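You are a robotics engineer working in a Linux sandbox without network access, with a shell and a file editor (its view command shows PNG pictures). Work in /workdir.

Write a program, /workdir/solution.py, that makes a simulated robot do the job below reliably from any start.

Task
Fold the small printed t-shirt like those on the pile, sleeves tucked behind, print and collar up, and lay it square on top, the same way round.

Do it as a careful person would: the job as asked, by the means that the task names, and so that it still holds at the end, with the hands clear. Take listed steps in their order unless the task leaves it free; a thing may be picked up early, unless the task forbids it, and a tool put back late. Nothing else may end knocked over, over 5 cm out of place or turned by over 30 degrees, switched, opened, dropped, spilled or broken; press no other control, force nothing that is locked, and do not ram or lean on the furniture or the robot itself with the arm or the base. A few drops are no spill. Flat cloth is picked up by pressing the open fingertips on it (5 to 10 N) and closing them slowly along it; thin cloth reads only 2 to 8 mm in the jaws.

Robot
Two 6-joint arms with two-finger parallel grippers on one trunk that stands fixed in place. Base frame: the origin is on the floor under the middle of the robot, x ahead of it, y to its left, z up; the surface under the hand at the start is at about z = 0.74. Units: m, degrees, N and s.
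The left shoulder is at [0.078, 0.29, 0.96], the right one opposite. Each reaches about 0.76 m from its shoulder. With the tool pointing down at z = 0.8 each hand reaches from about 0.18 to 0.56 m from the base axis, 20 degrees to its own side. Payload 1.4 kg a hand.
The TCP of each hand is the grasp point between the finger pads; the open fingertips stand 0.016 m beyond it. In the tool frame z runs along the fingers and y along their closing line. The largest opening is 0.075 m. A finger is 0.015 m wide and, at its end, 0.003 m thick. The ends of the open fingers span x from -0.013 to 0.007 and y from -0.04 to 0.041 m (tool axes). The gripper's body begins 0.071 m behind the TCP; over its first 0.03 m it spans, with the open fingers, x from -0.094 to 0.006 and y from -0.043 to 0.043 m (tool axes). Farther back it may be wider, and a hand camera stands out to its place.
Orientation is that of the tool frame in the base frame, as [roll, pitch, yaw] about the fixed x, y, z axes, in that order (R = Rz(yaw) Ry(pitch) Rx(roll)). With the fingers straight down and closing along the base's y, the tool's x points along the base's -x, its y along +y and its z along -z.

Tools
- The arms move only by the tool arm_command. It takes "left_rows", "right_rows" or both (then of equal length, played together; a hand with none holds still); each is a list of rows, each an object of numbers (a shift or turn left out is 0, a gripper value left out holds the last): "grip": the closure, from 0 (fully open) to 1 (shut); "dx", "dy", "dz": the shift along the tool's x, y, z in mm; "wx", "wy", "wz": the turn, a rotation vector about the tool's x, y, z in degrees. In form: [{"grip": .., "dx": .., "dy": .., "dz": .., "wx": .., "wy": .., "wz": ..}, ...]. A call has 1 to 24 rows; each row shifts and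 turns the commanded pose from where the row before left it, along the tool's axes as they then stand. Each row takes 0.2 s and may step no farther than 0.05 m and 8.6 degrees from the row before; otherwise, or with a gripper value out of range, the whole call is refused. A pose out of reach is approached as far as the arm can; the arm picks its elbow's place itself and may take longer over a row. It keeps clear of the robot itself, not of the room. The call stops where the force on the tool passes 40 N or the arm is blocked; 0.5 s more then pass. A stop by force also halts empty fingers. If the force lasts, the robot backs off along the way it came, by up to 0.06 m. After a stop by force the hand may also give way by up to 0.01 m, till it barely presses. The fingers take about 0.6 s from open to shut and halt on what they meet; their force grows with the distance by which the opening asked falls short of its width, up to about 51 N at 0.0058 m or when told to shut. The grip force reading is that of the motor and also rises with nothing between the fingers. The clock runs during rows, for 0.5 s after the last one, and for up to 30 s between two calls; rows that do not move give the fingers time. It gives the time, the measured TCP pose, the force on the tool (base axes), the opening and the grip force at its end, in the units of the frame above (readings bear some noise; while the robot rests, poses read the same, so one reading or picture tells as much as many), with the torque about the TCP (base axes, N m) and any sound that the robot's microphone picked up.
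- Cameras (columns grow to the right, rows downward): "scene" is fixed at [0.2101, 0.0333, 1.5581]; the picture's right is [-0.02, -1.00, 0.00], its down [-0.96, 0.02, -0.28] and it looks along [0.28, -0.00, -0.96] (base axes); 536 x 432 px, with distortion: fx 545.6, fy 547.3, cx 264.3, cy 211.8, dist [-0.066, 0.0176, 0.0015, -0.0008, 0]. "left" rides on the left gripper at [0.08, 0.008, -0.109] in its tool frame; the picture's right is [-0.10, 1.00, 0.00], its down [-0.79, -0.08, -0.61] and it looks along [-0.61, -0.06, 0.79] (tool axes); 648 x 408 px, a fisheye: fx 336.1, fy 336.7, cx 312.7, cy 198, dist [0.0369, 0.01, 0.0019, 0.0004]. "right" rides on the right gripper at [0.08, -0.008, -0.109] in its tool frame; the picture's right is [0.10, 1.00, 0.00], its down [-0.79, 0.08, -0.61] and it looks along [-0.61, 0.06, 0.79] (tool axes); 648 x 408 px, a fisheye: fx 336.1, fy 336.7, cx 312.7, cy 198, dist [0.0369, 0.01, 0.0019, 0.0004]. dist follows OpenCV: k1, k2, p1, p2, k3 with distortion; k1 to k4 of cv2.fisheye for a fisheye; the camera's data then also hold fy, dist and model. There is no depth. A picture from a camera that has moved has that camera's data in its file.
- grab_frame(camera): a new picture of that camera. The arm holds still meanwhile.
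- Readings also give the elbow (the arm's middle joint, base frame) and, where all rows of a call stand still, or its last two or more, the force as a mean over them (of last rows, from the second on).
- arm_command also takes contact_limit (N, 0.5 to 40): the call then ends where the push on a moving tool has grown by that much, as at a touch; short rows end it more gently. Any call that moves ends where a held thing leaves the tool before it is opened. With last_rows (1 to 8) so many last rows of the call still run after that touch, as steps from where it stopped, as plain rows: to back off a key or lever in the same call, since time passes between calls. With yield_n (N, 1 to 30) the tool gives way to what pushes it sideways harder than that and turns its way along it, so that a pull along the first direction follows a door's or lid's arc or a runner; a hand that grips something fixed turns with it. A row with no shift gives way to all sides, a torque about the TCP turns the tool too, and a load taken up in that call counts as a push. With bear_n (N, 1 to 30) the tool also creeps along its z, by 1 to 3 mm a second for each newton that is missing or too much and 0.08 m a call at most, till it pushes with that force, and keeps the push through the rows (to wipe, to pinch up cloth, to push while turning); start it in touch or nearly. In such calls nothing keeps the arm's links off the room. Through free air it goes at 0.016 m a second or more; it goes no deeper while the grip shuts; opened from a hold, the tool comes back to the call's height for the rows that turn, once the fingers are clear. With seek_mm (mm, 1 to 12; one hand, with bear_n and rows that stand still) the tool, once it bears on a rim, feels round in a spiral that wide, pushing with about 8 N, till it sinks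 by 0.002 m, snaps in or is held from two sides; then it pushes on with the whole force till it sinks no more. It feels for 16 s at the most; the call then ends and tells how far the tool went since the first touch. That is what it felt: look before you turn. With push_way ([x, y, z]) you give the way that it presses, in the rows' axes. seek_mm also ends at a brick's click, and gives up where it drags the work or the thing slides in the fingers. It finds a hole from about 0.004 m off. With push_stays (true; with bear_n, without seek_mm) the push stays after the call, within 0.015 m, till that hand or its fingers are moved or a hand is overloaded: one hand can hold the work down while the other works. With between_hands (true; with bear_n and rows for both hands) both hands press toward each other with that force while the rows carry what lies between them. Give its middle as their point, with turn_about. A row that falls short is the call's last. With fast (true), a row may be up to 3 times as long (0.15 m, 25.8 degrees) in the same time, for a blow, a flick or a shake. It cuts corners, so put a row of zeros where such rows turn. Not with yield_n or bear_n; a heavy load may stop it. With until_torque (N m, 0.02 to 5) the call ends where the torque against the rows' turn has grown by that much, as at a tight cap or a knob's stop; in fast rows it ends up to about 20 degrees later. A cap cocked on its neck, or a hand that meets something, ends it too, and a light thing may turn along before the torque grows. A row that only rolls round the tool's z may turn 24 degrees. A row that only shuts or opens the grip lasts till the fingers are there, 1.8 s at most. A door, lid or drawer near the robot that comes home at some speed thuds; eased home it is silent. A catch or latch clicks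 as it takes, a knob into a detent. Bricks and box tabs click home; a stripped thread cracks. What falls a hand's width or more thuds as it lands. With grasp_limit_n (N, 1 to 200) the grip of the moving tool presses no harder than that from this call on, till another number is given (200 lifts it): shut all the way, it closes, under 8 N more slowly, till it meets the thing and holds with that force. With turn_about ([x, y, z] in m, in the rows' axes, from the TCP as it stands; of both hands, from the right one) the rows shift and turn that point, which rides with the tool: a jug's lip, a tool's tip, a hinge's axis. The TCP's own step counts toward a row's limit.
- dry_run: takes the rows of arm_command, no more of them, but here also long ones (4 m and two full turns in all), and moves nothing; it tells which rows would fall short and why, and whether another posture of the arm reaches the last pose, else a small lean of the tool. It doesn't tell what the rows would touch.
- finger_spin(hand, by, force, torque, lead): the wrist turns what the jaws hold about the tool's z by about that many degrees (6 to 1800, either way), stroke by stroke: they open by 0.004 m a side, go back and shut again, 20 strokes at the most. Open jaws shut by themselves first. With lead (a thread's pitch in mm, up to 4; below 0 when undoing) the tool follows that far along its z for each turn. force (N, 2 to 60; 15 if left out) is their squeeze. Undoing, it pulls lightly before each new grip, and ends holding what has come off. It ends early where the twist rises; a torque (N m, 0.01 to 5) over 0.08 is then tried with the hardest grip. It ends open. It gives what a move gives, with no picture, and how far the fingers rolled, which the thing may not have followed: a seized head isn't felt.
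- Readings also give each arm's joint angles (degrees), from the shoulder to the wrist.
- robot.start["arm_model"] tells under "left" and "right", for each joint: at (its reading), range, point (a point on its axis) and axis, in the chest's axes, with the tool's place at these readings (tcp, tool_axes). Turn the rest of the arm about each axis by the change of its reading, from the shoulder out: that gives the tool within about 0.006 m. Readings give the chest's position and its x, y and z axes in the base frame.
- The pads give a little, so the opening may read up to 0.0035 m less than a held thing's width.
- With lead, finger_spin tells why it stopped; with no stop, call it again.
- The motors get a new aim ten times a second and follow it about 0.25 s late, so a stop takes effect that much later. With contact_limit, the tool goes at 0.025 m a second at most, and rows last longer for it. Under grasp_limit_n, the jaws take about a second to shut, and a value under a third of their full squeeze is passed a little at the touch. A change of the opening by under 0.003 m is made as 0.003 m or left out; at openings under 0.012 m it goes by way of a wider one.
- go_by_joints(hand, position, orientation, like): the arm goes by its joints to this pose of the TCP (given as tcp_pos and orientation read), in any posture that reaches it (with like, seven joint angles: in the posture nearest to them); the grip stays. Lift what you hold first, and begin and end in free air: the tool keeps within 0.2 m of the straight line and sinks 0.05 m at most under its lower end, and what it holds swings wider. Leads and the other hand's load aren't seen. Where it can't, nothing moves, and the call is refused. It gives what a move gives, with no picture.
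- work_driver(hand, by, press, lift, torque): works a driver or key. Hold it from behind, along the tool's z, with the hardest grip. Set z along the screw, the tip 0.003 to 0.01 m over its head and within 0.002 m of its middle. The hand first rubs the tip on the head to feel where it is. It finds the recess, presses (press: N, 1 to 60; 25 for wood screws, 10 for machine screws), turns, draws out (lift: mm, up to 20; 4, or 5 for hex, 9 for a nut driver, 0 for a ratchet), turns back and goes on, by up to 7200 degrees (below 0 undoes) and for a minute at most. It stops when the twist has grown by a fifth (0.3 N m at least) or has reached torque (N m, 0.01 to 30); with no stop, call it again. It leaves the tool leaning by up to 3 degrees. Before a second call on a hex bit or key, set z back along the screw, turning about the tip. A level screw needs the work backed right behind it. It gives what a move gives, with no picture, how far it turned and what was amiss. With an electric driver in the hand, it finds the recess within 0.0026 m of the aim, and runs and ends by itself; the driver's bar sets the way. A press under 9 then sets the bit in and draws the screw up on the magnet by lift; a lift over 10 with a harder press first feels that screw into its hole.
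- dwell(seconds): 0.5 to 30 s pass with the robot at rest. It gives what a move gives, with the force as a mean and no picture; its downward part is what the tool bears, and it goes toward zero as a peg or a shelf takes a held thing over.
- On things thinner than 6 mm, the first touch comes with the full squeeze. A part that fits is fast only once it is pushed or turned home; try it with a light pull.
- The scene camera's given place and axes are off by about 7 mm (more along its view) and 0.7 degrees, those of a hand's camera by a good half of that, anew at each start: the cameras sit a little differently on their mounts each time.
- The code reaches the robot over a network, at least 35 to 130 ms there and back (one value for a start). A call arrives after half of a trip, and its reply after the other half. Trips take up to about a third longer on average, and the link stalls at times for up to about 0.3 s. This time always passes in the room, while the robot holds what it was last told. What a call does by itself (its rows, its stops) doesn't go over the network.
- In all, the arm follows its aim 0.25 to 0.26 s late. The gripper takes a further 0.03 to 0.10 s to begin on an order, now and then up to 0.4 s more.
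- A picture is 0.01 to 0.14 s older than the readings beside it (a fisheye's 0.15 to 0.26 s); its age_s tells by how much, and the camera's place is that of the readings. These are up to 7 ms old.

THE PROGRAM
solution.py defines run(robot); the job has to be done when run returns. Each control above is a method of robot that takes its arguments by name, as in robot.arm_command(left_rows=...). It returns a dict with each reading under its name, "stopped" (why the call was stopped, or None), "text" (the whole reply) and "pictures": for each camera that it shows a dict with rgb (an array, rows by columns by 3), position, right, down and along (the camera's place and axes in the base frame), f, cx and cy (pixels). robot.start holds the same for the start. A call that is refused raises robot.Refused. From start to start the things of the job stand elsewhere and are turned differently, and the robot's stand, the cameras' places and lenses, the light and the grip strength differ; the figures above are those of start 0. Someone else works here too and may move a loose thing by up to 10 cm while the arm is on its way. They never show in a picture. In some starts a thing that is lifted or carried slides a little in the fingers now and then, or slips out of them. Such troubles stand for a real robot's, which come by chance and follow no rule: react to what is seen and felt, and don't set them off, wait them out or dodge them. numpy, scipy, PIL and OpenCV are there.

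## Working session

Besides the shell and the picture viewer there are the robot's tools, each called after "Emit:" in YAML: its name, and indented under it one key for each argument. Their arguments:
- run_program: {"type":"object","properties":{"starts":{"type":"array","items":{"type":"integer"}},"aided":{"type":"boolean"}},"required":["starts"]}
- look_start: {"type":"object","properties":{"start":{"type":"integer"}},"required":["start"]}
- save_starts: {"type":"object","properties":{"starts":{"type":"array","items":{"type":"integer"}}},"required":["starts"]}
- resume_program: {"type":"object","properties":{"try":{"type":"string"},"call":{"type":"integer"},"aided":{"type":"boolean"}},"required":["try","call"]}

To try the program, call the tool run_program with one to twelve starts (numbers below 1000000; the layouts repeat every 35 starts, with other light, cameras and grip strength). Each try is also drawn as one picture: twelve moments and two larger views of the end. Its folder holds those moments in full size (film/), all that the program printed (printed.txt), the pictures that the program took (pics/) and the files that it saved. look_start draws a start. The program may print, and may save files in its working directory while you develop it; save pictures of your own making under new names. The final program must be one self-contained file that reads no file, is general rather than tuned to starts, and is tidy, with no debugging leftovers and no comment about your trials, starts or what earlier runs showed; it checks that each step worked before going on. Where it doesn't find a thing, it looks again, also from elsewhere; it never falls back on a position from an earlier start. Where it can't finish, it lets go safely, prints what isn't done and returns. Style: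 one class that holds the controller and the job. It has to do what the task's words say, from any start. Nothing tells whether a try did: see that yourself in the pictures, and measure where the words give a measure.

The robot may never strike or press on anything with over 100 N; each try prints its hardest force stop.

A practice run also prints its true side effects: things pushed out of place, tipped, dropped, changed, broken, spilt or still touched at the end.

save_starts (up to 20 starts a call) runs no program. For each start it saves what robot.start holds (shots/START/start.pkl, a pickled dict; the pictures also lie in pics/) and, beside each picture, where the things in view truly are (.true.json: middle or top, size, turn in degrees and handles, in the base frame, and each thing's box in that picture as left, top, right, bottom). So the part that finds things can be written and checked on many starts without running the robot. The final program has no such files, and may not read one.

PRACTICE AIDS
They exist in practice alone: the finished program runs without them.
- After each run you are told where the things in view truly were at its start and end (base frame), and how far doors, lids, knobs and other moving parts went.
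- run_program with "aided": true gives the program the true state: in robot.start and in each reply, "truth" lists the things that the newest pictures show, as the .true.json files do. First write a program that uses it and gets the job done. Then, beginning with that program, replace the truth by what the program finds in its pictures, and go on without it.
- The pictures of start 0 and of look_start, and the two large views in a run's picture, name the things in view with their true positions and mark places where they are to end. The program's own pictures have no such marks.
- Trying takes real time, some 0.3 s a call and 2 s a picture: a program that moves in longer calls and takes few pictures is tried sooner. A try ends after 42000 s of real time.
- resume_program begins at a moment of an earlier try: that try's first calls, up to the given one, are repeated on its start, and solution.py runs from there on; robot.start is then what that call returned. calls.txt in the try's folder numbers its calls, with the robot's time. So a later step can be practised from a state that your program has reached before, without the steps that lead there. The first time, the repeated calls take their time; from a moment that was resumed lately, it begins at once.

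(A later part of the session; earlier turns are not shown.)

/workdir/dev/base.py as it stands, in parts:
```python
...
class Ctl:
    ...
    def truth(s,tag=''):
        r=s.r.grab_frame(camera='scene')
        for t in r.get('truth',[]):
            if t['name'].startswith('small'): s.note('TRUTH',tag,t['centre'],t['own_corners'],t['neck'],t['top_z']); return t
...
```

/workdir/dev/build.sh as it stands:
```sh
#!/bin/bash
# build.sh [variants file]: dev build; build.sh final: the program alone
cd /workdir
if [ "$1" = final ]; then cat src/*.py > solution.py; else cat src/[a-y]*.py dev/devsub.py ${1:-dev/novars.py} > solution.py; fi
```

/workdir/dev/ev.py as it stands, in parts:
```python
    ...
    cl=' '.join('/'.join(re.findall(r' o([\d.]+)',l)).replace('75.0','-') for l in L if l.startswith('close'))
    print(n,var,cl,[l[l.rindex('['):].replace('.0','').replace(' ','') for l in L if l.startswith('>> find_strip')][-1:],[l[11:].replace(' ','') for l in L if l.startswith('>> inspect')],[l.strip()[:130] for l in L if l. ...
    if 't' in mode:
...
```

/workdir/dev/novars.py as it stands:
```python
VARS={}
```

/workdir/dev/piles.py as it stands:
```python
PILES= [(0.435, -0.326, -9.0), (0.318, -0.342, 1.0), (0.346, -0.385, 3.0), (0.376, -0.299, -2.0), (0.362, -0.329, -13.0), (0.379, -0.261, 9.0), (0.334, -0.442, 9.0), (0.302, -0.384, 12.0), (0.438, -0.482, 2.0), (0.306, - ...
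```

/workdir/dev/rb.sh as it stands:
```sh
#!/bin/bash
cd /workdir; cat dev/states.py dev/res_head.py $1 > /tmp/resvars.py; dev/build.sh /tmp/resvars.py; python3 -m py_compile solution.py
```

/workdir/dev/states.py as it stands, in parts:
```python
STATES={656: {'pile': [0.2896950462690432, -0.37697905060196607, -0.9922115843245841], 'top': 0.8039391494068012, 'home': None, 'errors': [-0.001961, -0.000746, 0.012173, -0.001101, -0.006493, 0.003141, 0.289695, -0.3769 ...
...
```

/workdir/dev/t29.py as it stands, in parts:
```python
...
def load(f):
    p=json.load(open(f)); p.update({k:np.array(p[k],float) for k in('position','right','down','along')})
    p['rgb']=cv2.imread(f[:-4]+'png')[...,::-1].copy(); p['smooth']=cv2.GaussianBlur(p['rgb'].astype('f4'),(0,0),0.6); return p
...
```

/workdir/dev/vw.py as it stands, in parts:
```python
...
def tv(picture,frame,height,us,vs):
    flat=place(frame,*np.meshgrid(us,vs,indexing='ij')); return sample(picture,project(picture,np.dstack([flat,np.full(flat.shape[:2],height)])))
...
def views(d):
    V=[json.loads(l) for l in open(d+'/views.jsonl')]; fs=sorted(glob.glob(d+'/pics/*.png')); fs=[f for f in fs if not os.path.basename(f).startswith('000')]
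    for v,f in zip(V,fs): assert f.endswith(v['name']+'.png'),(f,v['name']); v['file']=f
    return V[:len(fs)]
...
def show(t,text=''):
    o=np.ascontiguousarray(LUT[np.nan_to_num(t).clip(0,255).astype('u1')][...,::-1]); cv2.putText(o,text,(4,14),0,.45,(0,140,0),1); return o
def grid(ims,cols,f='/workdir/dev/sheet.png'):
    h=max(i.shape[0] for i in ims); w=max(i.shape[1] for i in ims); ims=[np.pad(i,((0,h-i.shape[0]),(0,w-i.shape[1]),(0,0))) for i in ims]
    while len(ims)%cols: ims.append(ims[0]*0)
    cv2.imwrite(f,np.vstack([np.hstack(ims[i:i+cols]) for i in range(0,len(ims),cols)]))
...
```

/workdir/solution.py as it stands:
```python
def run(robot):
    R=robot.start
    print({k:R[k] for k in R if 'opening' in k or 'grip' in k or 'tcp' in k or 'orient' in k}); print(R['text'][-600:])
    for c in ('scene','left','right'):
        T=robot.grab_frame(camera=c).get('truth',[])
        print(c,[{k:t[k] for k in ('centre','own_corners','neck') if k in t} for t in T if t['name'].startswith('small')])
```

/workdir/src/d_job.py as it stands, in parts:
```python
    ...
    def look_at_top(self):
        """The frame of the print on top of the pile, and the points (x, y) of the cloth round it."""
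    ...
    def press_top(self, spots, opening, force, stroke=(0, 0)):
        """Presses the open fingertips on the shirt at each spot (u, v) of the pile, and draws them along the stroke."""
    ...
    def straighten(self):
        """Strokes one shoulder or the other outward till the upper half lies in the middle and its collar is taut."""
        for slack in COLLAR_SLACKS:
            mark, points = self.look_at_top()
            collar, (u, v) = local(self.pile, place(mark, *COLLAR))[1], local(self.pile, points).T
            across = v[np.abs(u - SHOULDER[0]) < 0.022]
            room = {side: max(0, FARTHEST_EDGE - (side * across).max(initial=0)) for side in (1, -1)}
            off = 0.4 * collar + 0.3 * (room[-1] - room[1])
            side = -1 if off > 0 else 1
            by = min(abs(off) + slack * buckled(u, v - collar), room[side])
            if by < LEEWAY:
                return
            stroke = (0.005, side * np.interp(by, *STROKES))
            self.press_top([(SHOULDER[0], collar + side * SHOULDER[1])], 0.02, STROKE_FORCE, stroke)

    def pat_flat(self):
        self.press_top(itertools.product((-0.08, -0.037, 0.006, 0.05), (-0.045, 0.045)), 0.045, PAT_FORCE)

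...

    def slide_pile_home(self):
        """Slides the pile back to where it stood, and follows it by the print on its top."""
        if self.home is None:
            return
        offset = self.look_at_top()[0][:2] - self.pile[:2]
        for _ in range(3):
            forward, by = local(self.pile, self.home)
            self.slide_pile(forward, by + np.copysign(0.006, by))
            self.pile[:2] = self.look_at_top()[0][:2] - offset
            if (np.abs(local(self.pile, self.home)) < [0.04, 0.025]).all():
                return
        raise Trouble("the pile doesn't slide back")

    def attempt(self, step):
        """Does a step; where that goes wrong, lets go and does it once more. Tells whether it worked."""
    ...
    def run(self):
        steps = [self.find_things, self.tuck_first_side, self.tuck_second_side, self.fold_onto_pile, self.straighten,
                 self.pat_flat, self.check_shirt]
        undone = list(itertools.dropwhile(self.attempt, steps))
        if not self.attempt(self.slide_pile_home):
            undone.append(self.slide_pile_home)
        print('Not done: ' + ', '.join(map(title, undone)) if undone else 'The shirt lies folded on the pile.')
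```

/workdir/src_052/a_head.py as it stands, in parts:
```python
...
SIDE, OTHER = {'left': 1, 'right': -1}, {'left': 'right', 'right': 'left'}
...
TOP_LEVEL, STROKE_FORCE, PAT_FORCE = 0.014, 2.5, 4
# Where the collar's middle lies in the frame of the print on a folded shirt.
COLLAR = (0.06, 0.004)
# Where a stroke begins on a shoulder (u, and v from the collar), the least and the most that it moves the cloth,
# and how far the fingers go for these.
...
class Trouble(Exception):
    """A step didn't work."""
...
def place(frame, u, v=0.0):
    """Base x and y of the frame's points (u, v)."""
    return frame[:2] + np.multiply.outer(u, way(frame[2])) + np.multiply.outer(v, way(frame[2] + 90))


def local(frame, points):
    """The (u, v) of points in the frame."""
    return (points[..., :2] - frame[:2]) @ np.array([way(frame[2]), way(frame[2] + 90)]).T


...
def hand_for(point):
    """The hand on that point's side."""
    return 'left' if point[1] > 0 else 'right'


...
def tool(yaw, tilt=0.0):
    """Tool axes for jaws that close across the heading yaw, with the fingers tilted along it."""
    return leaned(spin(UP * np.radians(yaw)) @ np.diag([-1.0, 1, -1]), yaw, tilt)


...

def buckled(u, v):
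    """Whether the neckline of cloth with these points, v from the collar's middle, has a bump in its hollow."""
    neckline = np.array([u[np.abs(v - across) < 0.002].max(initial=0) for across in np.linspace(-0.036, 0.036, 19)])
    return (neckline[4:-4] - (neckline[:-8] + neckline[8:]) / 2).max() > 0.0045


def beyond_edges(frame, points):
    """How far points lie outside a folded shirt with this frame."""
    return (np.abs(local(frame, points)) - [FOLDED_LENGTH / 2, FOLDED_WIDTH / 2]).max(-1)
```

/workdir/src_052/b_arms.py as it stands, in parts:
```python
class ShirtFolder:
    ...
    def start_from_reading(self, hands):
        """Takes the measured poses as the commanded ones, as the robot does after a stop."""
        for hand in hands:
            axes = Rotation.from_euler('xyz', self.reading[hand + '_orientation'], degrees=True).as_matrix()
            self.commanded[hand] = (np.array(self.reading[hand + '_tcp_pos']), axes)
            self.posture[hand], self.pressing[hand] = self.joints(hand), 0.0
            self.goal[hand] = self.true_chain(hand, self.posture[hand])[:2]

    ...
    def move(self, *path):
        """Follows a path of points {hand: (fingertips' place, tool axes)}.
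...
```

```bash
cd /workdir && dev/build.sh final; cat > dev/t30.py <<'E'
exec(open('/workdir/dev/vw.py').read())
rows=[]
for d in sorted(glob.glob('/workdir/runs/0*_start*')):
    run=int(os.path.basename(d)[:3])
    if run<int(sys.argv[1]) or not os.path.exists(d+'/log.txt') or not os.path.exists(d+'/views.jsonl'): continue
    L=open(d+'/log.txt').read().split('\n'); k=[i for i,l in enumerate(L) if l.startswith('lay_on')]
    p=[i for i,l in enumerate(L) if l.startswith('pinch_fold')]
    if not k or not p: continue
    op=lambda l:[float(x) for x in re.findall(r' o([\d.]+)',l)]
    closes=[op(l) for l in L[p[0]:k[0]] if l.startswith('close')]; hang=op(L[k[min(1,len(k)-1)]]); end=op(L[k[-1]])
    V=[json.loads(l) for l in open(d+'/views.jsonl')]; k0=max([i for i,v in enumerate(V) if v['tag']=='cloth_near'],default=0)
    T=[t for v in V[k0+1:k0+4] for t in v['truth']]; S=[x for x in T if x['name'].startswith('small')]; P=[x for x in T if x['name'].startswith('folded') and x['centre'][2]>0.785]
    if not S or not P: continue
    t=S[-1]; F=np.r_[P[-1]['centre'][:2],P[-1]['yaw']+90]; Lc=lambda p:np.round(1000*local(F,np.array(p))).astype(int)
    c=Lc(t['corners']); hem=Lc(t['own_corners'][:2])
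    rows.append((os.path.basename(d),closes,hang,hem[:,1].tolist(),int(c[:,1].max()),int(c[:,1].min()),round(1000*(t['top_z']-0.802))))
print(len(rows))
for side in (0,1):
    print('side',side)
    for r in sorted(rows,key=lambda r:r[1][-1][side])[:22]: print('  ',r)
    A=np.array([(r[1][-1][side],abs(r[3][side]) if (r[3][side]>0)==(side==0) else -abs(r[3][side]),abs(r[4+side])) for r in rows])
    for lo,hi in((0,3.6),(3.6,4.0),(4.0,4.4),(4.4,4.8),(4.8,5.2),(5.2,5.6),(5.6,20)):
        m=(A[:,0]>=lo)&(A[:,0]<hi)
        if m.any(): print(lo,hi,m.sum(),'hem %.0f+-%.0f max %d   edge %.0f max %d'%(A[m,1].mean(),A[m,1].std(),A[m,1].max(),A[m,2].mean(),A[m,2].max()))
pickle.dump(rows,open('/tmp/rows.pkl','wb'))
E
python3 dev/t30.py 22
```

```text
80
side 0
   ('048_start614', [[4.0, 6.0]], [3.7, 6.0], [3, -25], 104, -84, 47)
   ('039_start571', [[4.1, 4.8]], [3.7, 4.4], [42, -36], 100, -100, 41)
   ('029_start127', [[4.2, 5.5]], [3.8, 5.1], [42, -84], 120, -66, 48)
   ('029_start92', [[4.2, 5.4]], [3.8, 5.1], [53, -75], 90, -93, 44)
   ('039_start574', [[5.7, 5.7], [4.2, 5.7]], [4.1, 5.5], [71, -54], 82, -89, 52)
   ('039_start583', [[4.2, 5.3]], [3.8, 5.3], [61, -22], 104, -87, 43)
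   ('056_start650', [[5.1, 3.5], [4.3, 4.8]], [4.2, 4.5], [63, -21], 108, -111, 43)
   ('032_start162', [[4.5, 4.2]], [4.2, 3.9], [55, -26], 122, -84, 49)
   ('038_start531', [[4.5, 5.6]], [4.2, 5.3], [28, -61], 69, -72, 276)
   ('037_start585', [[3.8, 5.7], [3.8, 5.7], [4.6, 5.5]], [4.6, 5.3], [13, -29], 115, -85, 50)
   ('040_start583', [[4.6, 5.3]], [4.2, 4.9], [74, -21], 87, -85, 46)
   ('037_start570', [[4.7, 3.9], [4.7, 5.1]], [4.3, 4.7], [46, -12], 98, -103, 43)
   ('040_start576', [[4.7, 5.9]], [4.4, 5.6], [5, -50], 102, -84, 46)
   ('056_start656', [[4.7, 5.5]], [4.6, 5.3], [46, -61], 97, -93, 44)
   ('032_start22', [[4.8, 5.8]], [4.5, 5.4], [47, -36], 101, -84, 43)
   ('037_start534', [[4.8, 5.5]], [4.8, 5.3], [32, -42], 104, -82, 41)
   ('037_start571', [[3.4, 5.4], [4.8, 5.4]], [4.8, 5.1], [104, -27], 128, -84, 43)
   ('038_start571', [[4.8, 4.4]], [4.8, 4.1], [41, -20], 63, -79, 282)
   ('038_start592', [[4.8, 5.3]], [4.5, 5.0], [45, -48], 90, -75, 282)
   ('040_start534', [[4.8, 5.8]], [4.6, 5.8], [23, -42], 96, -85, 40)
   ('048_start534', [[4.8, 5.3]], [4.6, 5.0], [22, -65], 93, -87, 44)
   ('029_start25', [[4.9, 5.2]], [4.9, 4.6], [28, -22], 93, -89, 45)
4.0 4.4 7 hem 48+-21 max 71   edge 101 max 120
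4.4 4.8 7 hem 38+-22 max 74   edge 99 max 122
4.8 5.2 27 hem 32+-22 max 104   edge 91 max 128
5.2 5.6 28 hem 22+-18 max 56   edge 92 max 111
5.6 20 11 hem 26+-18 max 55   edge 91 max 109
side 1
   ('032_start162', [[4.5, 4.2]], [4.2, 3.9], [55, -26], 122, -84, 49)
   ('040_start592', [[5.6, 5.0], [5.3, 4.2]], [5.0, 4.2], [37, -71], 111, -78, 39)
   ('038_start571', [[4.8, 4.4]], [4.8, 4.1], [41, -20], 63, -79, 282)
   ('029_start22', [[5.1, 4.5]], [4.8, 3.8], [18, -12], 90, -80, 48)
   ('037_start592', [[5.0, 4.5]], [4.8, 4.2], [8, -74], 103, -93, 44)
   ('039_start592', [[5.6, 4.5], [5.6, 4.5]], [5.3, 4.2], [8, -95], 103, -95, 45)
   ('040_start531', [[5.3, 4.5]], [5.0, 4.2], [14, -52], 88, -96, 44)
   ('040_start568', [[5.0, 4.6]], [4.6, 4.3], [32, -9], 110, -91, 46)
   ('032_start127', [[5.7, 4.7]], [5.5, 4.6], [44, -33], 109, -79, 49)
   ('040_start570', [[5.1, 5.5], [5.1, 4.7]], [5.1, 4.7], [49, -3], 86, -109, 44)
   ('039_start571', [[4.1, 4.8]], [3.7, 4.4], [42, -36], 100, -100, 41)
   ('056_start650', [[5.1, 3.5], [4.3, 4.8]], [4.2, 4.5], [63, -21], 108, -111, 43)
   ('037_start583', [[4.9, 4.9]], [4.9, 4.9], [42, 7], 103, -78, 47)
   ('040_start574', [[5.7, 5.0]], [5.7, 4.9], [32, -7], 80, -93, 45)
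   ('040_start590', [[6.0, 5.0]], [5.5, 4.8], [32, -63], 88, -91, 42)
   ('048_start626', [[5.3, 5.0]], [5.0, 4.7], [19, -25], 91, -91, 49)
   ('029_start35', [[5.3, 5.1]], [5.1, 5.1], [48, -49], 99, -80, 41)
   ('037_start570', [[4.7, 3.9], [4.7, 5.1]], [4.3, 4.7], [46, -12], 98, -103, 43)
   ('039_start580', [[5.1, 5.1]], [5.1, 4.7], [35, -13], 97, -94, 50)
   ('040_start580', [[5.1, 5.1]], [4.7, 4.7], [29, -55], 94, -100, 44)
   ('029_start19', [[5.6, 5.2]], [5.2, 5.0], [-3, -35], 105, -79, 55)
   ('029_start25', [[4.9, 5.2]], [4.9, 4.6], [28, -22], 93, -89, 45)
4.0 4.4 2 hem 48+-22 max 71   edge 81 max 84
4.4 4.8 8 hem 37+-31 max 95   edge 90 max 109
4.8 5.2 10 hem 27+-22 max 63   edge 94 max 111
5.2 5.6 35 hem 41+-19 max 84   edge 86 max 110
5.6 20 25 hem 37+-21 max 81   edge 84 max 101
```

```bash
cd /workdir && cat > dev/r5.py <<'E'
def restore(s):
    S=STATES[NO]; s.errors=np.array(S['errors']); s.pile=np.array(S['pile']); s.top=S['top']
    s.start_from_reading(SIDE)
def prof(s,tag):
    m,p=s.look_at_top(); u,v=local(s.pile,p).T
    print(tag,'L',[int(1000*v[np.abs(u-k)<0.01].max(initial=0)) for k in np.arange(-0.08,0.09,0.02)],'R',[int(-1000*v[np.abs(u-k)<0.01].min(initial=0)) for k in np.arange(-0.08,0.09,0.02)],'mark',np.round(local(s.pile,m)*1000),round(m[2]-s.pile[2]))
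def nudge(s,side,u,v0,v1,z0,z1,tilt,opening):
    h=hand_for(s.pile); axes=tool(s.pile[2]+90*side,-tilt)
    def at(v,z,**more): return dict({h:(np.r_[place(s.pile,u,side*v),s.top+z],axes)},**more)
    s.move(at(v0,0.1,opening=opening),at(v0,0.04,step=0.03),at(v0,z0,step=0.02))
    s.move(at(v1,z1,step=0.006),at(v1,z1),at(v1+0.015,z1+0.01,step=0.01),at(v1+0.02,0.1,step=0.03))
def JOB(s):
    prof(s,'first'); truth(s,'first')
    nudge(s,1,0.045,0.14,0.082,-0.012,0.006,15,0.05)
    prof(s,'nudged'); truth(s,'nudged')
    s.pat_flat(); prof(s,'end'); truth(s,'end')
E
dev/rb.sh dev/r5.py
```

```text
(no output)
```

Emit:
resume_program:
  try: "054_start656"
  call: 87
  aided: true

```text
start 656: the program ran to its end; ended at 235 s after 37 calls; force stops 0; side effects: none; picture: runs/058_start656/film.png
truly, at the start (base frame, m): small printed t-shirt middle [0.477, 0.034, 0.742], its own corners (two of the hem, then the upper outer ends) [[0.252, 0.209, 0.742], [0.239, -0.123, 0.742], [0.582, -0.223, 0.743], [0.602, 0.281, 0.743]], the middle of its top edge [0.68, 0.026, 0.742], 100% lying open; folded printed t-shirt middle [0.294, -0.379, 0.792], turned -92.0 degrees; folded printed t-shirt middle [0.297, -0.387, 0.771], turned -91.0 degrees; folded printed t-shirt middle [0.303, -0.383, 0.75], turned -94.0 degrees
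truly, at the end (base frame, m): small printed t-shirt middle [0.286, -0.378, 0.814], its own corners (two of the hem, then the upper outer ends) [[0.376, -0.288, 0.775], [0.344, -0.45, 0.806], [0.304, -0.434, 0.815], [0.381, -0.353, 0.803]], the middle of its top edge [0.397, -0.393, 0.804], 30% lying open; folded printed t-shirt middle [0.292, -0.391, 0.792], turned -97.0 degrees; folded printed t-shirt middle [0.297, -0.387, 0.771], turned -91.0 degrees; folded printed t-shirt middle [0.303, -0.383, 0.75], turned -94.0 degrees; banded t-shirt roll middle [0.422, -0.598, 0.76], turned -89.0 degrees
truly, parts that move: brown carton left bottom flap turns from 90 (shut) to 0 (open) degrees: 0 at the start, 0 to 0 on the way, 0 at the end; brown carton front bottom flap turns from 90 (shut) to 0 (open) degrees: 0 at the start, 0 to 0 on the way, 0 at the end; brown carton left wall turns from 90 (shut) to 0 (open) degrees: 2 at the start, 2 to 2 on the way, 2 at the end
first L [0, 96, 102, 110, 113, 115, 115, 118, 106] R [0, 81, 83, 83, 85, 84, 86, 84, 79] mark [-1.  8.] -1
first    top 40 mid [-7, 13] 14 neck [101, 7] 2 corners [[-111, 79], [-106, -84], [74, 140], [90, -85]] hem [[78, 106], [54, -51]] pile [ 4. -2.]
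nudged L [0, 84, 86, 92, 99, 99, 99, 95, 78] R [0, 91, 95, 97, 100, 102, 102, 102, 99] mark [ 3. -7.] -5
nudged   top 40 mid [-9, 12] 14 neck [101, 8] 2 corners [[-111, 77], [-105, -85], [60, 133], [92, -83]] hem [[70, 112], [56, -52]] pile [  3. -14.]
end L [0, 86, 88, 92, 99, 101, 101, 97, 80] R [0, 91, 95, 99, 100, 100, 98, 98, 97] mark [ 4. -6.] -3
end      top 34 mid [-8, 12] 12 neck [104, 11] 2 corners [[-112, 79], [-105, -86], [65, 135], [94, -85]] hem [[71, 112], [59, -52]] pile [  3. -14.]
```

```bash
cd /workdir && dev/build.sh final; cat > dev/t31.py <<'E'
exec(open('/workdir/dev/vw.py').read())
rows=[]
def parse(l):
    o=[]
    for m in re.finditer(r'\| (\S+) (\S+) (\S+) e\((\S+) (\S+) (\S+)\) Fz(\S+) o([\d.]+)',l): o.append([float(x) for x in m.groups()])
    return np.array(o)
for d in sorted(glob.glob('/workdir/runs/0*_start*')):
    run=int(os.path.basename(d)[:3])
    if run<28 or not os.path.exists(d+'/log.txt'): continue
    L=[l for l in open(d+'/log.txt').read().split('\n') if not l.startswith(' ')]; p=[i for i,l in enumerate(L) if l.startswith('pinch_fold')]
    if not p: continue
    i=p[0]; c=[k for k in range(i,len(L)) if L[k].startswith('close')]
    if not c: continue
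    c=c[0]; st=[l for l in L[:i] if l.startswith('>> find_strip')][-1]; F=np.array(eval(st[14:st.index(']')+1])); W=eval(st[st.index(']')+2:])
    A,B,C=parse(L[c-2]),parse(L[c-1]),parse(L[c])
    for h in (0,1):
        s=1-2*h; uv=lambda r:local(F,r[:2])*1000
        rows.append(dict(d=os.path.basename(d),h=h,o=C[h,7],ez=A[h,5],F0=A[h,6],F1=B[h,6],F2=C[h,6],z=1000*(C[h,2]-TABLE),u=uv(B[h])[0],v=s*uv(B[h])[1],du=uv(C[h])[0]-uv(B[h])[0],dv=s*(uv(C[h])[1]-uv(B[h])[1]),second=float(s*F[2]<0),w=W[2],x=B[h,0],y=s*B[h,1],op=B[h,7]))
print(len(rows))
K=[k for k in rows[0] if k not in('d','h','o')]
for h in (0,1):
  for sec in (0,1):
    R=[r for r in rows if r['h']==h and r['second']==sec]; o=np.array([r['o'] for r in R])
    print('hand',h,'second tuck',sec,'n',len(R),'mean %.2f sd %.2f thin %d'%(o.mean(),o.std(),(o<4.6).sum()),' '.join('%s %.1f(%.2f)'%(k,np.mean([r[k] for r in R]),np.corrcoef(o,[r[k] for r in R])[0,1]) for k in K if k!='second'))
for r in sorted(rows,key=lambda r:r['o'])[:24]: print({k:(round(float(v),2) if not isinstance(v,str) else v) for k,v in r.items()})
pickle.dump(rows,open('/tmp/rows2.pkl','wb'))
E
python3 dev/t31.py 2>&1 | grep -v Warn
```

```text
160
hand 0 second tuck 0 n 33 mean 4.93 sd 0.64 thin 6 ez 7.9(0.33) F0 5.7(0.46) F1 8.4(0.39) F2 10.4(-0.08) z 5.6(0.37) u 210.8(0.46) v 47.4(-0.29) du -3.6(-0.02) dv 0.2(0.11) w 174.1(-0.28) x 0.4(0.02) y 0.1(-0.42) op 47.8(-0.34)
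hand 0 second tuck 1 n 47 mean 5.17 sd 0.44 thin 5 ez 9.8(0.25) F0 5.1(0.19) F1 8.4(0.07) F2 10.3(0.06) z 7.5(0.31) u 208.0(0.14) v 46.3(0.22) du -5.5(-0.27) dv 0.4(0.17) w 175.5(0.06) x 0.4(-0.10) y -0.0(-0.00) op 47.8(-0.21)
hand 1 second tuck 0 n 47 mean 5.34 sd 0.40 thin 5 ez 5.8(0.03) F0 6.4(0.30) F1 9.2(-0.21) F2 11.9(-0.10) z 4.4(0.03) u 208.4(-0.06) v 48.5(0.03) du -2.1(0.22) dv 1.0(0.07) w 175.5(-0.04) x 0.4(0.01) y 0.1(0.17) op 47.8(0.36)
hand 1 second tuck 1 n 33 mean 5.31 sd 0.55 thin 3 ez 9.3(-0.28) F0 6.4(-0.03) F1 8.5(0.03) F2 10.8(0.19) z 7.5(-0.22) u 208.3(-0.06) v 45.7(-0.31) du -5.4(0.17) dv 2.0(-0.25) w 174.1(0.02) x 0.4(-0.17) y -0.0(0.13) op 47.8(0.01)
{'d': '038_start585', 'h': 0.0, 'o': 3.2, 'ez': 6.0, 'F0': 4.0, 'F1': 8.0, 'F2': 9.0, 'z': 3.0, 'u': 210.98, 'v': 49.51, 'du': -5.06, 'dv': 0.64, 'second': 0.0, 'w': 185.0, 'x': 0.42, 'y': 0.12, 'op': 47.9}
{'d': '037_start571', 'h': 0.0, 'o': 3.4, 'ez': 8.0, 'F0': 5.0, 'F1': 8.0, 'F2': 12.0, 'z': 6.0, 'u': 208.17, 'v': 46.21, 'du': -4.11, 'dv': 0.27, 'second': 0.0, 'w': 176.0, 'x': 0.42, 'y': 0.11, 'op': 47.9}
{'d': '056_start650', 'h': 1.0, 'o': 3.5, 'ez': 12.0, 'F0': 7.0, 'F1': 8.0, 'F2': 9.0, 'z': 10.0, 'u': 207.69, 'v': 48.03, 'du': -6.98, 'dv': 1.8, 'second': 1.0, 'w': 170.0, 'x': 0.44, 'y': -0.04, 'op': 47.7}
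{'d': '037_start585', 'h': 0.0, 'o': 3.8, 'ez': 6.0, 'F0': 5.0, 'F1': 8.0, 'F2': 10.0, 'z': 3.0, 'u': 210.53, 'v': 48.31, 'du': -4.09, 'dv': 0.49, 'second': 0.0, 'w': 179.0, 'x': 0.41, 'y': 0.12, 'op': 47.9}
{'d': '038_start583', 'h': 0.0, 'o': 3.8, 'ez': 7.0, 'F0': 5.0, 'F1': 7.0, 'F2': 10.0, 'z': 4.0, 'u': 211.09, 'v': 49.15, 'du': -2.21, 'dv': -0.31, 'second': 0.0, 'w': 172.0, 'x': 0.42, 'y': 0.12, 'op': 47.9}
{'d': '037_start570', 'h': 1.0, 'o': 3.9, 'ez': 10.0, 'F0': 4.0, 'F1': 8.0, 'F2': 10.0, 'z': 7.0, 'u': 208.63, 'v': 44.08, 'du': -6.24, 'dv': 3.32, 'second': 1.0, 'w': 185.0, 'x': 0.45, 'y': -0.01, 'op': 48.0}
{'d': '048_start614', 'h': 0.0, 'o': 4.0, 'ez': 8.0, 'F0': 5.0, 'F1': 8.0, 'F2': 10.0, 'z': 5.0, 'u': 206.57, 'v': 46.26, 'du': -4.43, 'dv': 0.61, 'second': 1.0, 'w': 178.0, 'x': 0.45, 'y': -0.02, 'op': 48.0}
{'d': '039_start571', 'h': 0.0, 'o': 4.1, 'ez': 8.0, 'F0': 5.0, 'F1': 7.0, 'F2': 12.0, 'z': 6.0, 'u': 209.2, 'v': 46.49, 'du': -2.21, 'dv': -0.32, 'second': 0.0, 'w': 180.0, 'x': 0.42, 'y': 0.11, 'op': 47.9}
{'d': '029_start127', 'h': 0.0, 'o': 4.2, 'ez': 8.0, 'F0': 4.0, 'F1': 9.0, 'F2': 10.0, 'z': 5.0, 'u': 209.22, 'v': 46.47, 'du': -6.0, 'dv': -0.99, 'second': 1.0, 'w': 171.0, 'x': 0.45, 'y': 0.04, 'op': 47.5}
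{'d': '029_start92', 'h': 0.0, 'o': 4.2, 'ez': 11.0, 'F0': 6.0, 'F1': 8.0, 'F2': 10.0, 'z': 10.0, 'u': 206.07, 'v': 45.55, 'du': -4.11, 'dv': -0.39, 'second': 1.0, 'w': 170.0, 'x': 0.44, 'y': 0.04, 'op': 48.3}
{'d': '032_start162', 'h': 1.0, 'o': 4.2, 'ez': 7.0, 'F0': 3.0, 'F1': 14.0, 'F2': 14.0, 'z': 6.0, 'u': 212.48, 'v': 48.27, 'du': -5.38, 'dv': -0.22, 'second': 0.0, 'w': 175.0, 'x': 0.42, 'y': 0.06, 'op': 47.3}
{'d': '039_start583', 'h': 0.0, 'o': 4.2, 'ez': 6.0, 'F0': 5.0, 'F1': 8.0, 'F2': 10.0, 'z': 4.0, 'u': 208.32, 'v': 49.56, 'du': -2.21, 'dv': -0.32, 'second': 0.0, 'w': 173.0, 'x': 0.41, 'y': 0.12, 'op': 48.3}
{'d': '038_start571', 'h': 1.0, 'o': 4.4, 'ez': 10.0, 'F0': 9.0, 'F1': 9.0, 'F2': 11.0, 'z': 9.0, 'u': 207.07, 'v': 46.47, 'du': -2.9, 'dv': 2.15, 'second': 1.0, 'w': 171.0, 'x': 0.45, 'y': -0.02, 'op': 47.9}
{'d': '029_start22', 'h': 1.0, 'o': 4.5, 'ez': 11.0, 'F0': 6.0, 'F1': 14.0, 'F2': 13.0, 'z': 11.0, 'u': 211.0, 'v': 46.46, 'du': -2.84, 'dv': 0.95, 'second': 0.0, 'w': 167.0, 'x': 0.41, 'y': 0.05, 'op': 47.4}
{'d': '032_start162', 'h': 0.0, 'o': 4.5, 'ez': 7.0, 'F0': 4.0, 'F1': 11.0, 'F2': 13.0, 'z': 4.0, 'u': 210.73, 'v': 46.58, 'du': -5.05, 'dv': -0.73, 'second': 1.0, 'w': 175.0, 'x': 0.45, 'y': 0.03, 'op': 47.6}
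{'d': '037_start592', 'h': 1.0, 'o': 4.5, 'ez': 4.0, 'F0': 6.0, 'F1': 8.0, 'F2': 11.0, 'z': 2.0, 'u': 206.11, 'v': 47.53, 'du': -1.86, 'dv': 0.74, 'second': 0.0, 'w': 182.0, 'x': 0.41, 'y': 0.11, 'op': 47.6}
{'d': '038_start531', 'h': 0.0, 'o': 4.5, 'ez': 11.0, 'F0': 5.0, 'F1': 8.0, 'F2': 11.0, 'z': 8.0, 'u': 208.17, 'v': 44.05, 'du': -3.49, 'dv': 0.89, 'second': 1.0, 'w': 169.0, 'x': 0.45, 'y': -0.05, 'op': 47.9}
{'d': '039_start592', 'h': 1.0, 'o': 4.5, 'ez': 4.0, 'F0': 6.0, 'F1': 8.0, 'F2': 12.0, 'z': 2.0, 'u': 207.67, 'v': 47.3, 'du': -2.79, 'dv': 1.1, 'second': 0.0, 'w': 177.0, 'x': 0.41, 'y': 0.12, 'op': 47.6}
{'d': '040_start531', 'h': 1.0, 'o': 4.5, 'ez': 4.0, 'F0': 6.0, 'F1': 9.0, 'F2': 12.0, 'z': 3.0, 'u': 207.37, 'v': 51.63, 'du': -2.8, 'dv': 1.08, 'second': 0.0, 'w': 180.0, 'x': 0.41, 'y': 0.14, 'op': 47.9}
{'d': '040_start568', 'h': 1.0, 'o': 4.6, 'ez': 8.0, 'F0': 5.0, 'F1': 8.0, 'F2': 11.0, 'z': 6.0, 'u': 209.95, 'v': 46.67, 'du': -6.97, 'dv': 1.86, 'second': 1.0, 'w': 173.0, 'x': 0.45, 'y': 0.0, 'op': 47.9}
{'d': '040_start583', 'h': 0.0, 'o': 4.6, 'ez': 6.0, 'F0': 5.0, 'F1': 8.0, 'F2': 11.0, 'z': 4.0, 'u': 209.18, 'v': 48.09, 'du': -3.16, 'dv': -0.01, 'second': 0.0, 'w': 173.0, 'x': 0.41, 'y': 0.12, 'op': 47.9}
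{'d': '032_start127', 'h': 1.0, 'o': 4.7, 'ez': 6.0, 'F0': 5.0, 'F1': 10.0, 'F2': 12.0, 'z': 5.0, 'u': 208.29, 'v': 50.65, 'du': -1.26, 'dv': -0.65, 'second': 0.0, 'w': 175.0, 'x': 0.42, 'y': 0.05, 'op': 47.7}
{'d': '037_start570', 'h': 0.0, 'o': 4.7, 'ez': 10.0, 'F0': 6.0, 'F1': 9.0, 'F2': 12.0, 'z': 7.0, 'u': 211.14, 'v': 46.13, 'du': -4.12, 'dv': 0.21, 'second': 0.0, 'w': 185.0, 'x': 0.42, 'y': 0.1, 'op': 47.6}
{'d': '040_start576', 'h': 0.0, 'o': 4.7, 'ez': 12.0, 'F0': 4.0, 'F1': 8.0, 'F2': 11.0, 'z': 9.0, 'u': 208.86, 'v': 45.88, 'du': -6.32, 'dv': -0.07, 'second': 1.0, 'w': 177.0, 'x': 0.45, 'y': -0.03, 'op': 47.8}
```

```bash
cd /workdir && ls /tmp/looks | wc -l; cat > dev/t32.py <<'E'
exec(open('/workdir/dev/vw.py').read())
ims=[]
for a in sys.argv[1:]:
    n,k=map(int,a.split(':')); l=pickle.load(open(f'/tmp/looks/{n}.pkl','rb'))[k]; F=l['pile']; col=local(F,place(l['mark'],*COLLAR))[1]; u,v=local(F,l['pts']).T
    nl=np.array([u[np.abs(v-col-x)<0.002].max(initial=0) for x in np.linspace(-0.06,0.06,31)])
    print(a,buckled(u,v-col),(1000*nl).round().astype(int))
    for p in l['pics']:
        p['smooth']=cv2.GaussianBlur(p['rgb'].astype('f4'),(0,0),0.6); o=show(tv(p,F,l['top']+0.021,np.arange(0.15,-0.135,-0.001),np.arange(0.13,-0.13,-0.001)),a); ims.append(o)
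    o=np.zeros_like(o)
    for x,y in zip(u,v): cv2.circle(o,(int(130-1000*y),int(150-1000*x)),1,(255,255,255),-1)
    ims.append(o)
grid(ims,4)
E
python3 dev/t32.py 650:0 650:1 650:2 652:1 637:0
```

```text
58
650:0 True [ 98  99  99 103 105 103  98  96  96  94  94  93  95  97  99  99  97  92  90  88  92  91  89  89  91  91  90  90  90  88  86]
650:1 False [102 102 102 104 107 107 103 101 101  99  98  98  98  98  98  97  95  95  91  93  90  86  84  90  92  91  89  91  93  93  90]
650:2 True [ 97  98 100 100 102 104 107 105 101  99  97  96  94  94  92  92  92  91  93  93  93  89  82  86  90  92  92  91  91  91  91]
652:1 False [76 75 77 81 82 80 78 78 75 75 73 72 72 72 71 71 71 72 74 78 78 75 75 77 78 82 90 92 87 85 85]
637:0 False [ 91  92  98 100  99  96  94  92  91  89  90  89  90  89  88  89  94  96  93  97  99  98  99 100 101 102 102 100  99  97  98]
```

View /workdir/dev/sheet.png

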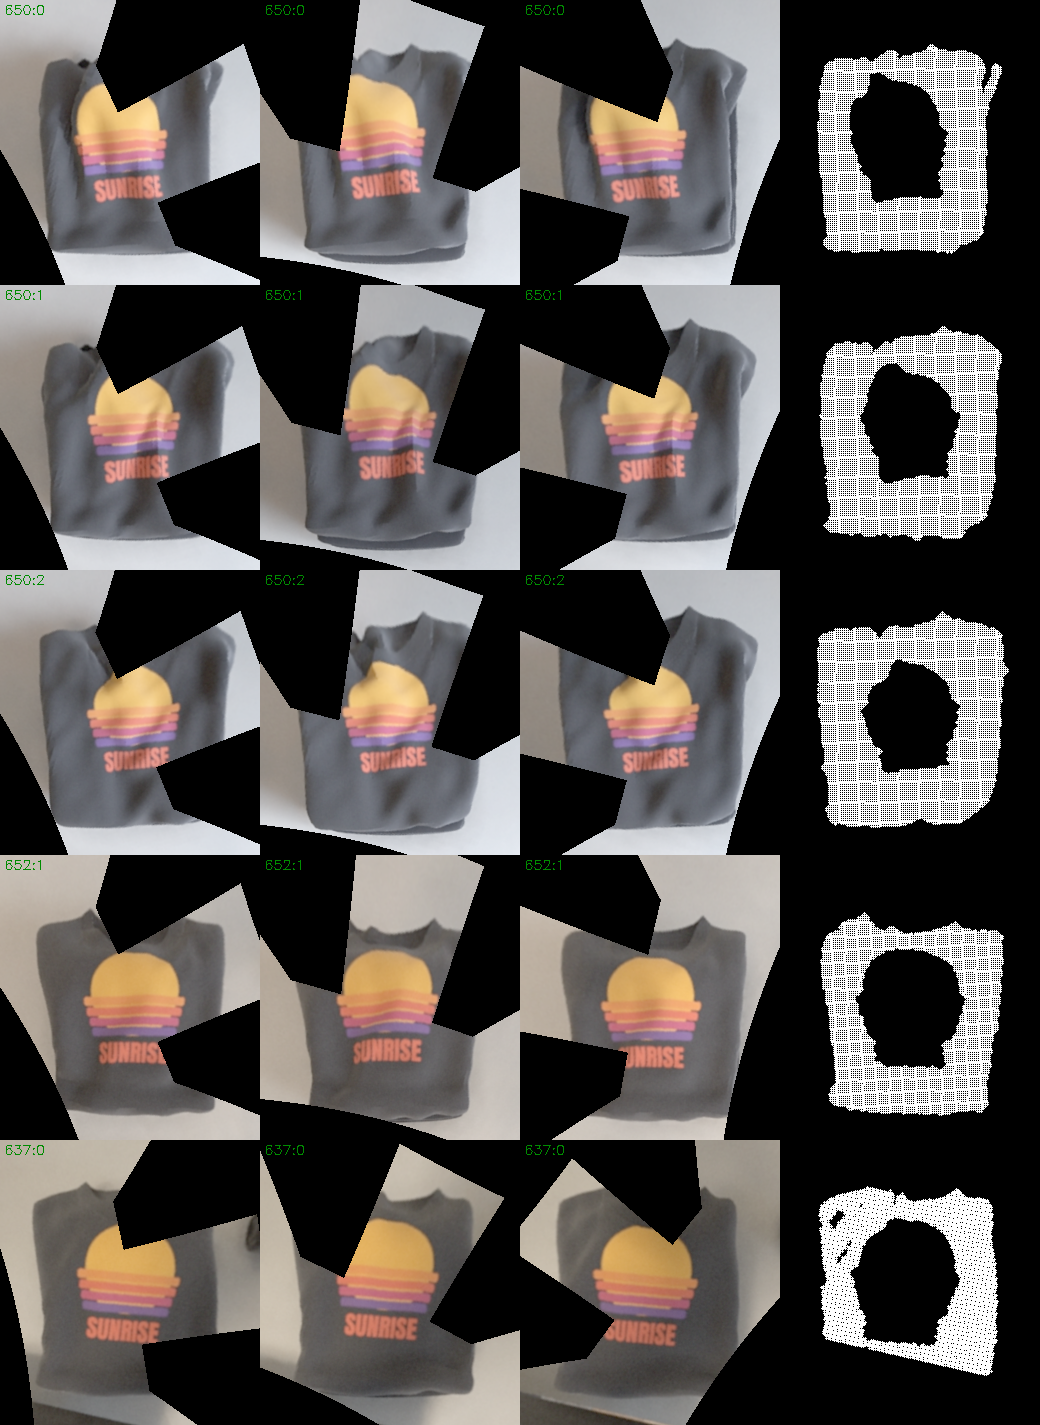

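```bash
cd /workdir && cat > dev/t33.py <<'E'
exec(open('/workdir/dev/vw.py').read())
R=[]
for f in sorted(glob.glob('/tmp/looks/*.pkl')):
    n=int(os.path.basename(f)[:-4]); L=pickle.load(open(f,'rb'))
    if not L: continue
    k=max([i for i,l in enumerate(L) if l['stroke'] is not None],default=len(L)-2)+1
    for i,l in enumerate(L[:k+1]):
        F=l['pile']; col=local(F,place(l['mark'],*COLLAR))[1]; u,v=local(F,l['pts']).T; w=v-col
        nl=np.array([u[np.abs(w-x)<0.002].max(initial=0) for x in np.linspace(-0.064,0.064,33)])
        hollow=min(nl[:8].max(),nl[-8:].max())-np.median(nl[13:20])
        b=beyond_edges(F,l['pts'])
        R.append((n,i,i==k,bool(buckled(u,w)),round(1000*hollow,1),int((b>0.015).sum()),round(1000*b.max())))
pickle.dump(R,open('/tmp/R.pkl','wb'))
print(len(R)); print('least hollow'); [print(r) for r in sorted(R,key=lambda r:r[4])[:24]]
print('last looks, beyond'); [print(r) for r in sorted([r for r in R if r[2]],key=lambda r:-r[6])[:10]]
print('last looks buckled',[r[:1]+r[4:5] for r in R if r[2] and r[3]])
print(np.percentile([r[4] for r in R],[10,25,50,75]))
ims=[]
for r in sorted(R,key=lambda r:r[4])[:18]:
    l=pickle.load(open(f'/tmp/looks/{r[0]}.pkl','rb'))[r[1]]; W=[]
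    for p in l['pics']:
        p['smooth']=cv2.GaussianBlur(p['rgb'].astype('f4'),(0,0),0.6); W.append(tv(p,l['pile'],l['top']+0.016,np.arange(0.15,-0.135,-0.001),np.arange(0.13,-0.13,-0.001)))
    m=W[1]
    for o in W[2],W[0]: m=np.where(np.isnan(m),o,m)
    ims.append(show(m,'%d:%d b%d h%.0f'%(r[0],r[1],r[3],r[4])))
grid(ims,6)
E
python3 dev/t33.py
```

```text
198
least hollow
(650, 0, False, True, np.float64(-5.7), 0, -3)
(650, 1, False, False, np.float64(-4.7), 0, -4)
(654, 0, False, True, np.float64(-0.4), 0, -2)
(650, 2, True, True, np.float64(-0.2), 0, 3)
(626, 0, False, True, np.float64(0.1), 0, -5)
(604, 0, False, True, np.float64(0.6), 0, -5)
(608, 0, False, True, np.float64(1.9), 0, -2)
(626, 1, False, False, np.float64(2.2), 393, 70)
(616, 2, False, False, np.float64(3.7), 0, -1)
(636, 0, False, True, np.float64(4.2), 0, -3)
(608, 2, True, True, np.float64(4.3), 0, 4)
(634, 2, False, False, np.float64(4.3), 0, 0)
(611, 0, False, True, np.float64(4.6), 0, 4)
(634, 3, True, False, np.float64(4.6), 0, -1)
(638, 0, False, True, np.float64(4.7), 0, -1)
(609, 0, False, True, np.float64(4.8), 0, -1)
(613, 0, False, True, np.float64(4.9), 0, -3)
(613, 4, True, True, np.float64(4.9), 0, -2)
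(616, 3, False, False, np.float64(5.4), 0, -5)
(642, 2, False, False, np.float64(5.4), 0, 7)
(611, 1, False, False, np.float64(5.5), 0, 0)
(616, 4, True, False, np.float64(5.6), 0, -4)
(613, 3, False, True, np.float64(5.7), 0, -2)
(611, 2, True, False, np.float64(6.0), 0, 2)
last looks, beyond
(656, 5, True, False, np.float64(11.0), 40, 19)
(642, 5, True, False, np.float64(6.3), 0, 11)
(614, 4, True, False, np.float64(9.6), 0, 10)
(622, 3, True, False, np.float64(12.3), 0, 9)
(619, 2, True, False, np.float64(11.2), 0, 7)
(630, 4, True, True, np.float64(8.4), 0, 7)
(623, 2, True, False, np.float64(10.7), 0, 6)
(626, 3, True, False, np.float64(8.2), 0, 6)
(643, 2, True, False, np.float64(11.5), 0, 6)
(647, 2, True, False, np.float64(11.6), 0, 6)
last looks buckled [(608, np.float64(4.3)), (613, np.float64(4.9)), (630, np.float64(8.4)), (637, np.float64(12.4)), (650, np.float64(-0.2)), (652, np.float64(12.1))]
[ 5.47   7.875 10.7   12.675]
```

View /workdir/dev/sheet.png

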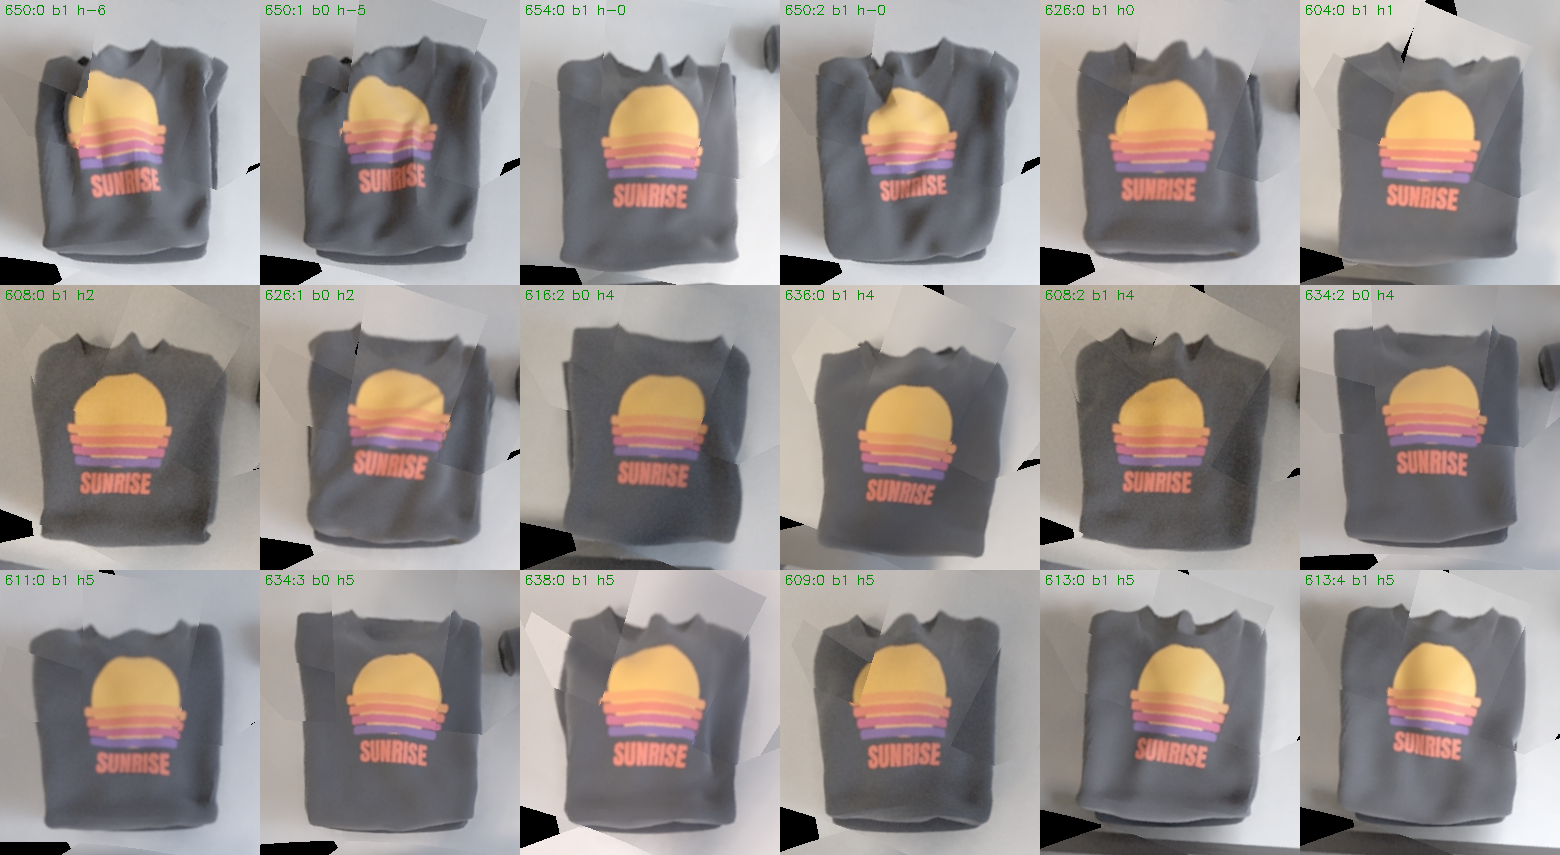

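```bash
cd /workdir && python3 - <<'E'
p='src/a_head.py'; s=open(p).read()
a=s.index('def buckled(u, v):'); b=s.index('def beyond_edges')
s=s[:a]+'''def neckline(u, v):
    """The depth of the neckline's hollow and the height of a bump in it, for cloth points with v from its middle."""
    line = np.array([u[np.abs(v - across) < 0.002].max(initial=0) for across in np.linspace(-0.064, 0.064, 33)])
    hollow = min(line[:8].max(), line[-8:].max()) - np.median(line[13:20])
    return hollow, (line[11:-11] - (line[7:-15] + line[15:-7]) / 2).max()


'''+s[b:]
s=s.replace('''# Where the collar's middle lies in the frame of the print on a folded shirt.
COLLAR = (0.06, 0.004)
''','''# Where the collar's middle lies in the frame of the print on a folded shirt; the least hollow
# and the highest bump of a smooth neckline; and how far cloth may stick out over the pile's edge.
COLLAR, HOLLOW, BUMP, OVERHANG = (0.06, 0.004), 0.001, 0.0045, 0.015
''')
open(p,'w').write(s)
p='src/d_job.py'; s=open(p).read()
s=s.replace('''            by = min(abs(off) + slack * buckled(u, v - collar), room[side])
''','''            hollow, bump = neckline(u, v - collar)
            by = min(abs(off) + slack * (hollow < HOLLOW or bump > BUMP), room[side])
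''')
a=s.index('    def pat_flat(self):'); b=s.index('    def slide_pile_home')
s=s[:a]+'''    def make_neat(self):
        """Strokes the folded shirt straight, pats it flat and checks how it lies."""
        self.straighten()
        self.press_top(itertools.product((-0.08, -0.037, 0.006, 0.05), (-0.045, 0.045)), 0.045, PAT_FORCE)
        mark, points = self.look_at_top()
        collar, (u, v) = local(self.pile, place(mark, *COLLAR))[1], local(self.pile, points).T
        if np.abs(local(self.pile, mark)).max() > 0.03 or abs(collar) > 0.025:
            raise Trouble("the shirt doesn't lie square on the pile")
        if (beyond_edges(self.pile, points) > OVERHANG).sum() > 20:
            raise Trouble("the shirt sticks out over the pile's edge")
        if neckline(u, v - collar)[0] < HOLLOW:
            raise Trouble("the shirt's collar is crumpled")

'''+s[b:]
s=s.replace('''        steps = [self.find_things, self.tuck_first_side, self.tuck_second_side, self.fold_onto_pile, self.straighten,
                 self.pat_flat, self.check_shirt]
''','''        steps = [self.find_things, self.tuck_first_side, self.tuck_second_side, self.fold_onto_pile, self.make_neat]
''')
open(p,'w').write(s)
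E
cat > dev/r6.py <<'E'
def restore(s):
    S=STATES[NO]; s.errors=np.array(S['errors']); s.pile=np.array(S['pile']); s.top=S['top']
    s.start_from_reading(SIDE)
_lt=Dev.look_at_top; _pt=Dev.press_top
def lt(s):
    m,p=_lt(s); u,v=local(s.pile,p).T; c=local(s.pile,place(m,*COLLAR))[1]; a=v[np.abs(u-0.065)<0.022]
    print('collar %.0f L %.0f R %.0f hollow %.1f bump %.1f'%tuple(1000*np.r_[c,a.max(),-a.min(),neckline(u,v-c)])); truth(s,'look'); return m,p
def pt(s,spots,o,f,stroke=(0,0)):
    spots=list(spots); print('   press',len(spots),np.round(spots[0],3),np.round(stroke,3)); return _pt(s,spots,o,f,stroke)
Dev.look_at_top,Dev.press_top=lt,pt
def JOB(s):
    print(s.attempt(s.make_neat))
E
dev/rb.sh dev/r6.py; awk 'length>120' src/*.py
```

```text
(no output)
```

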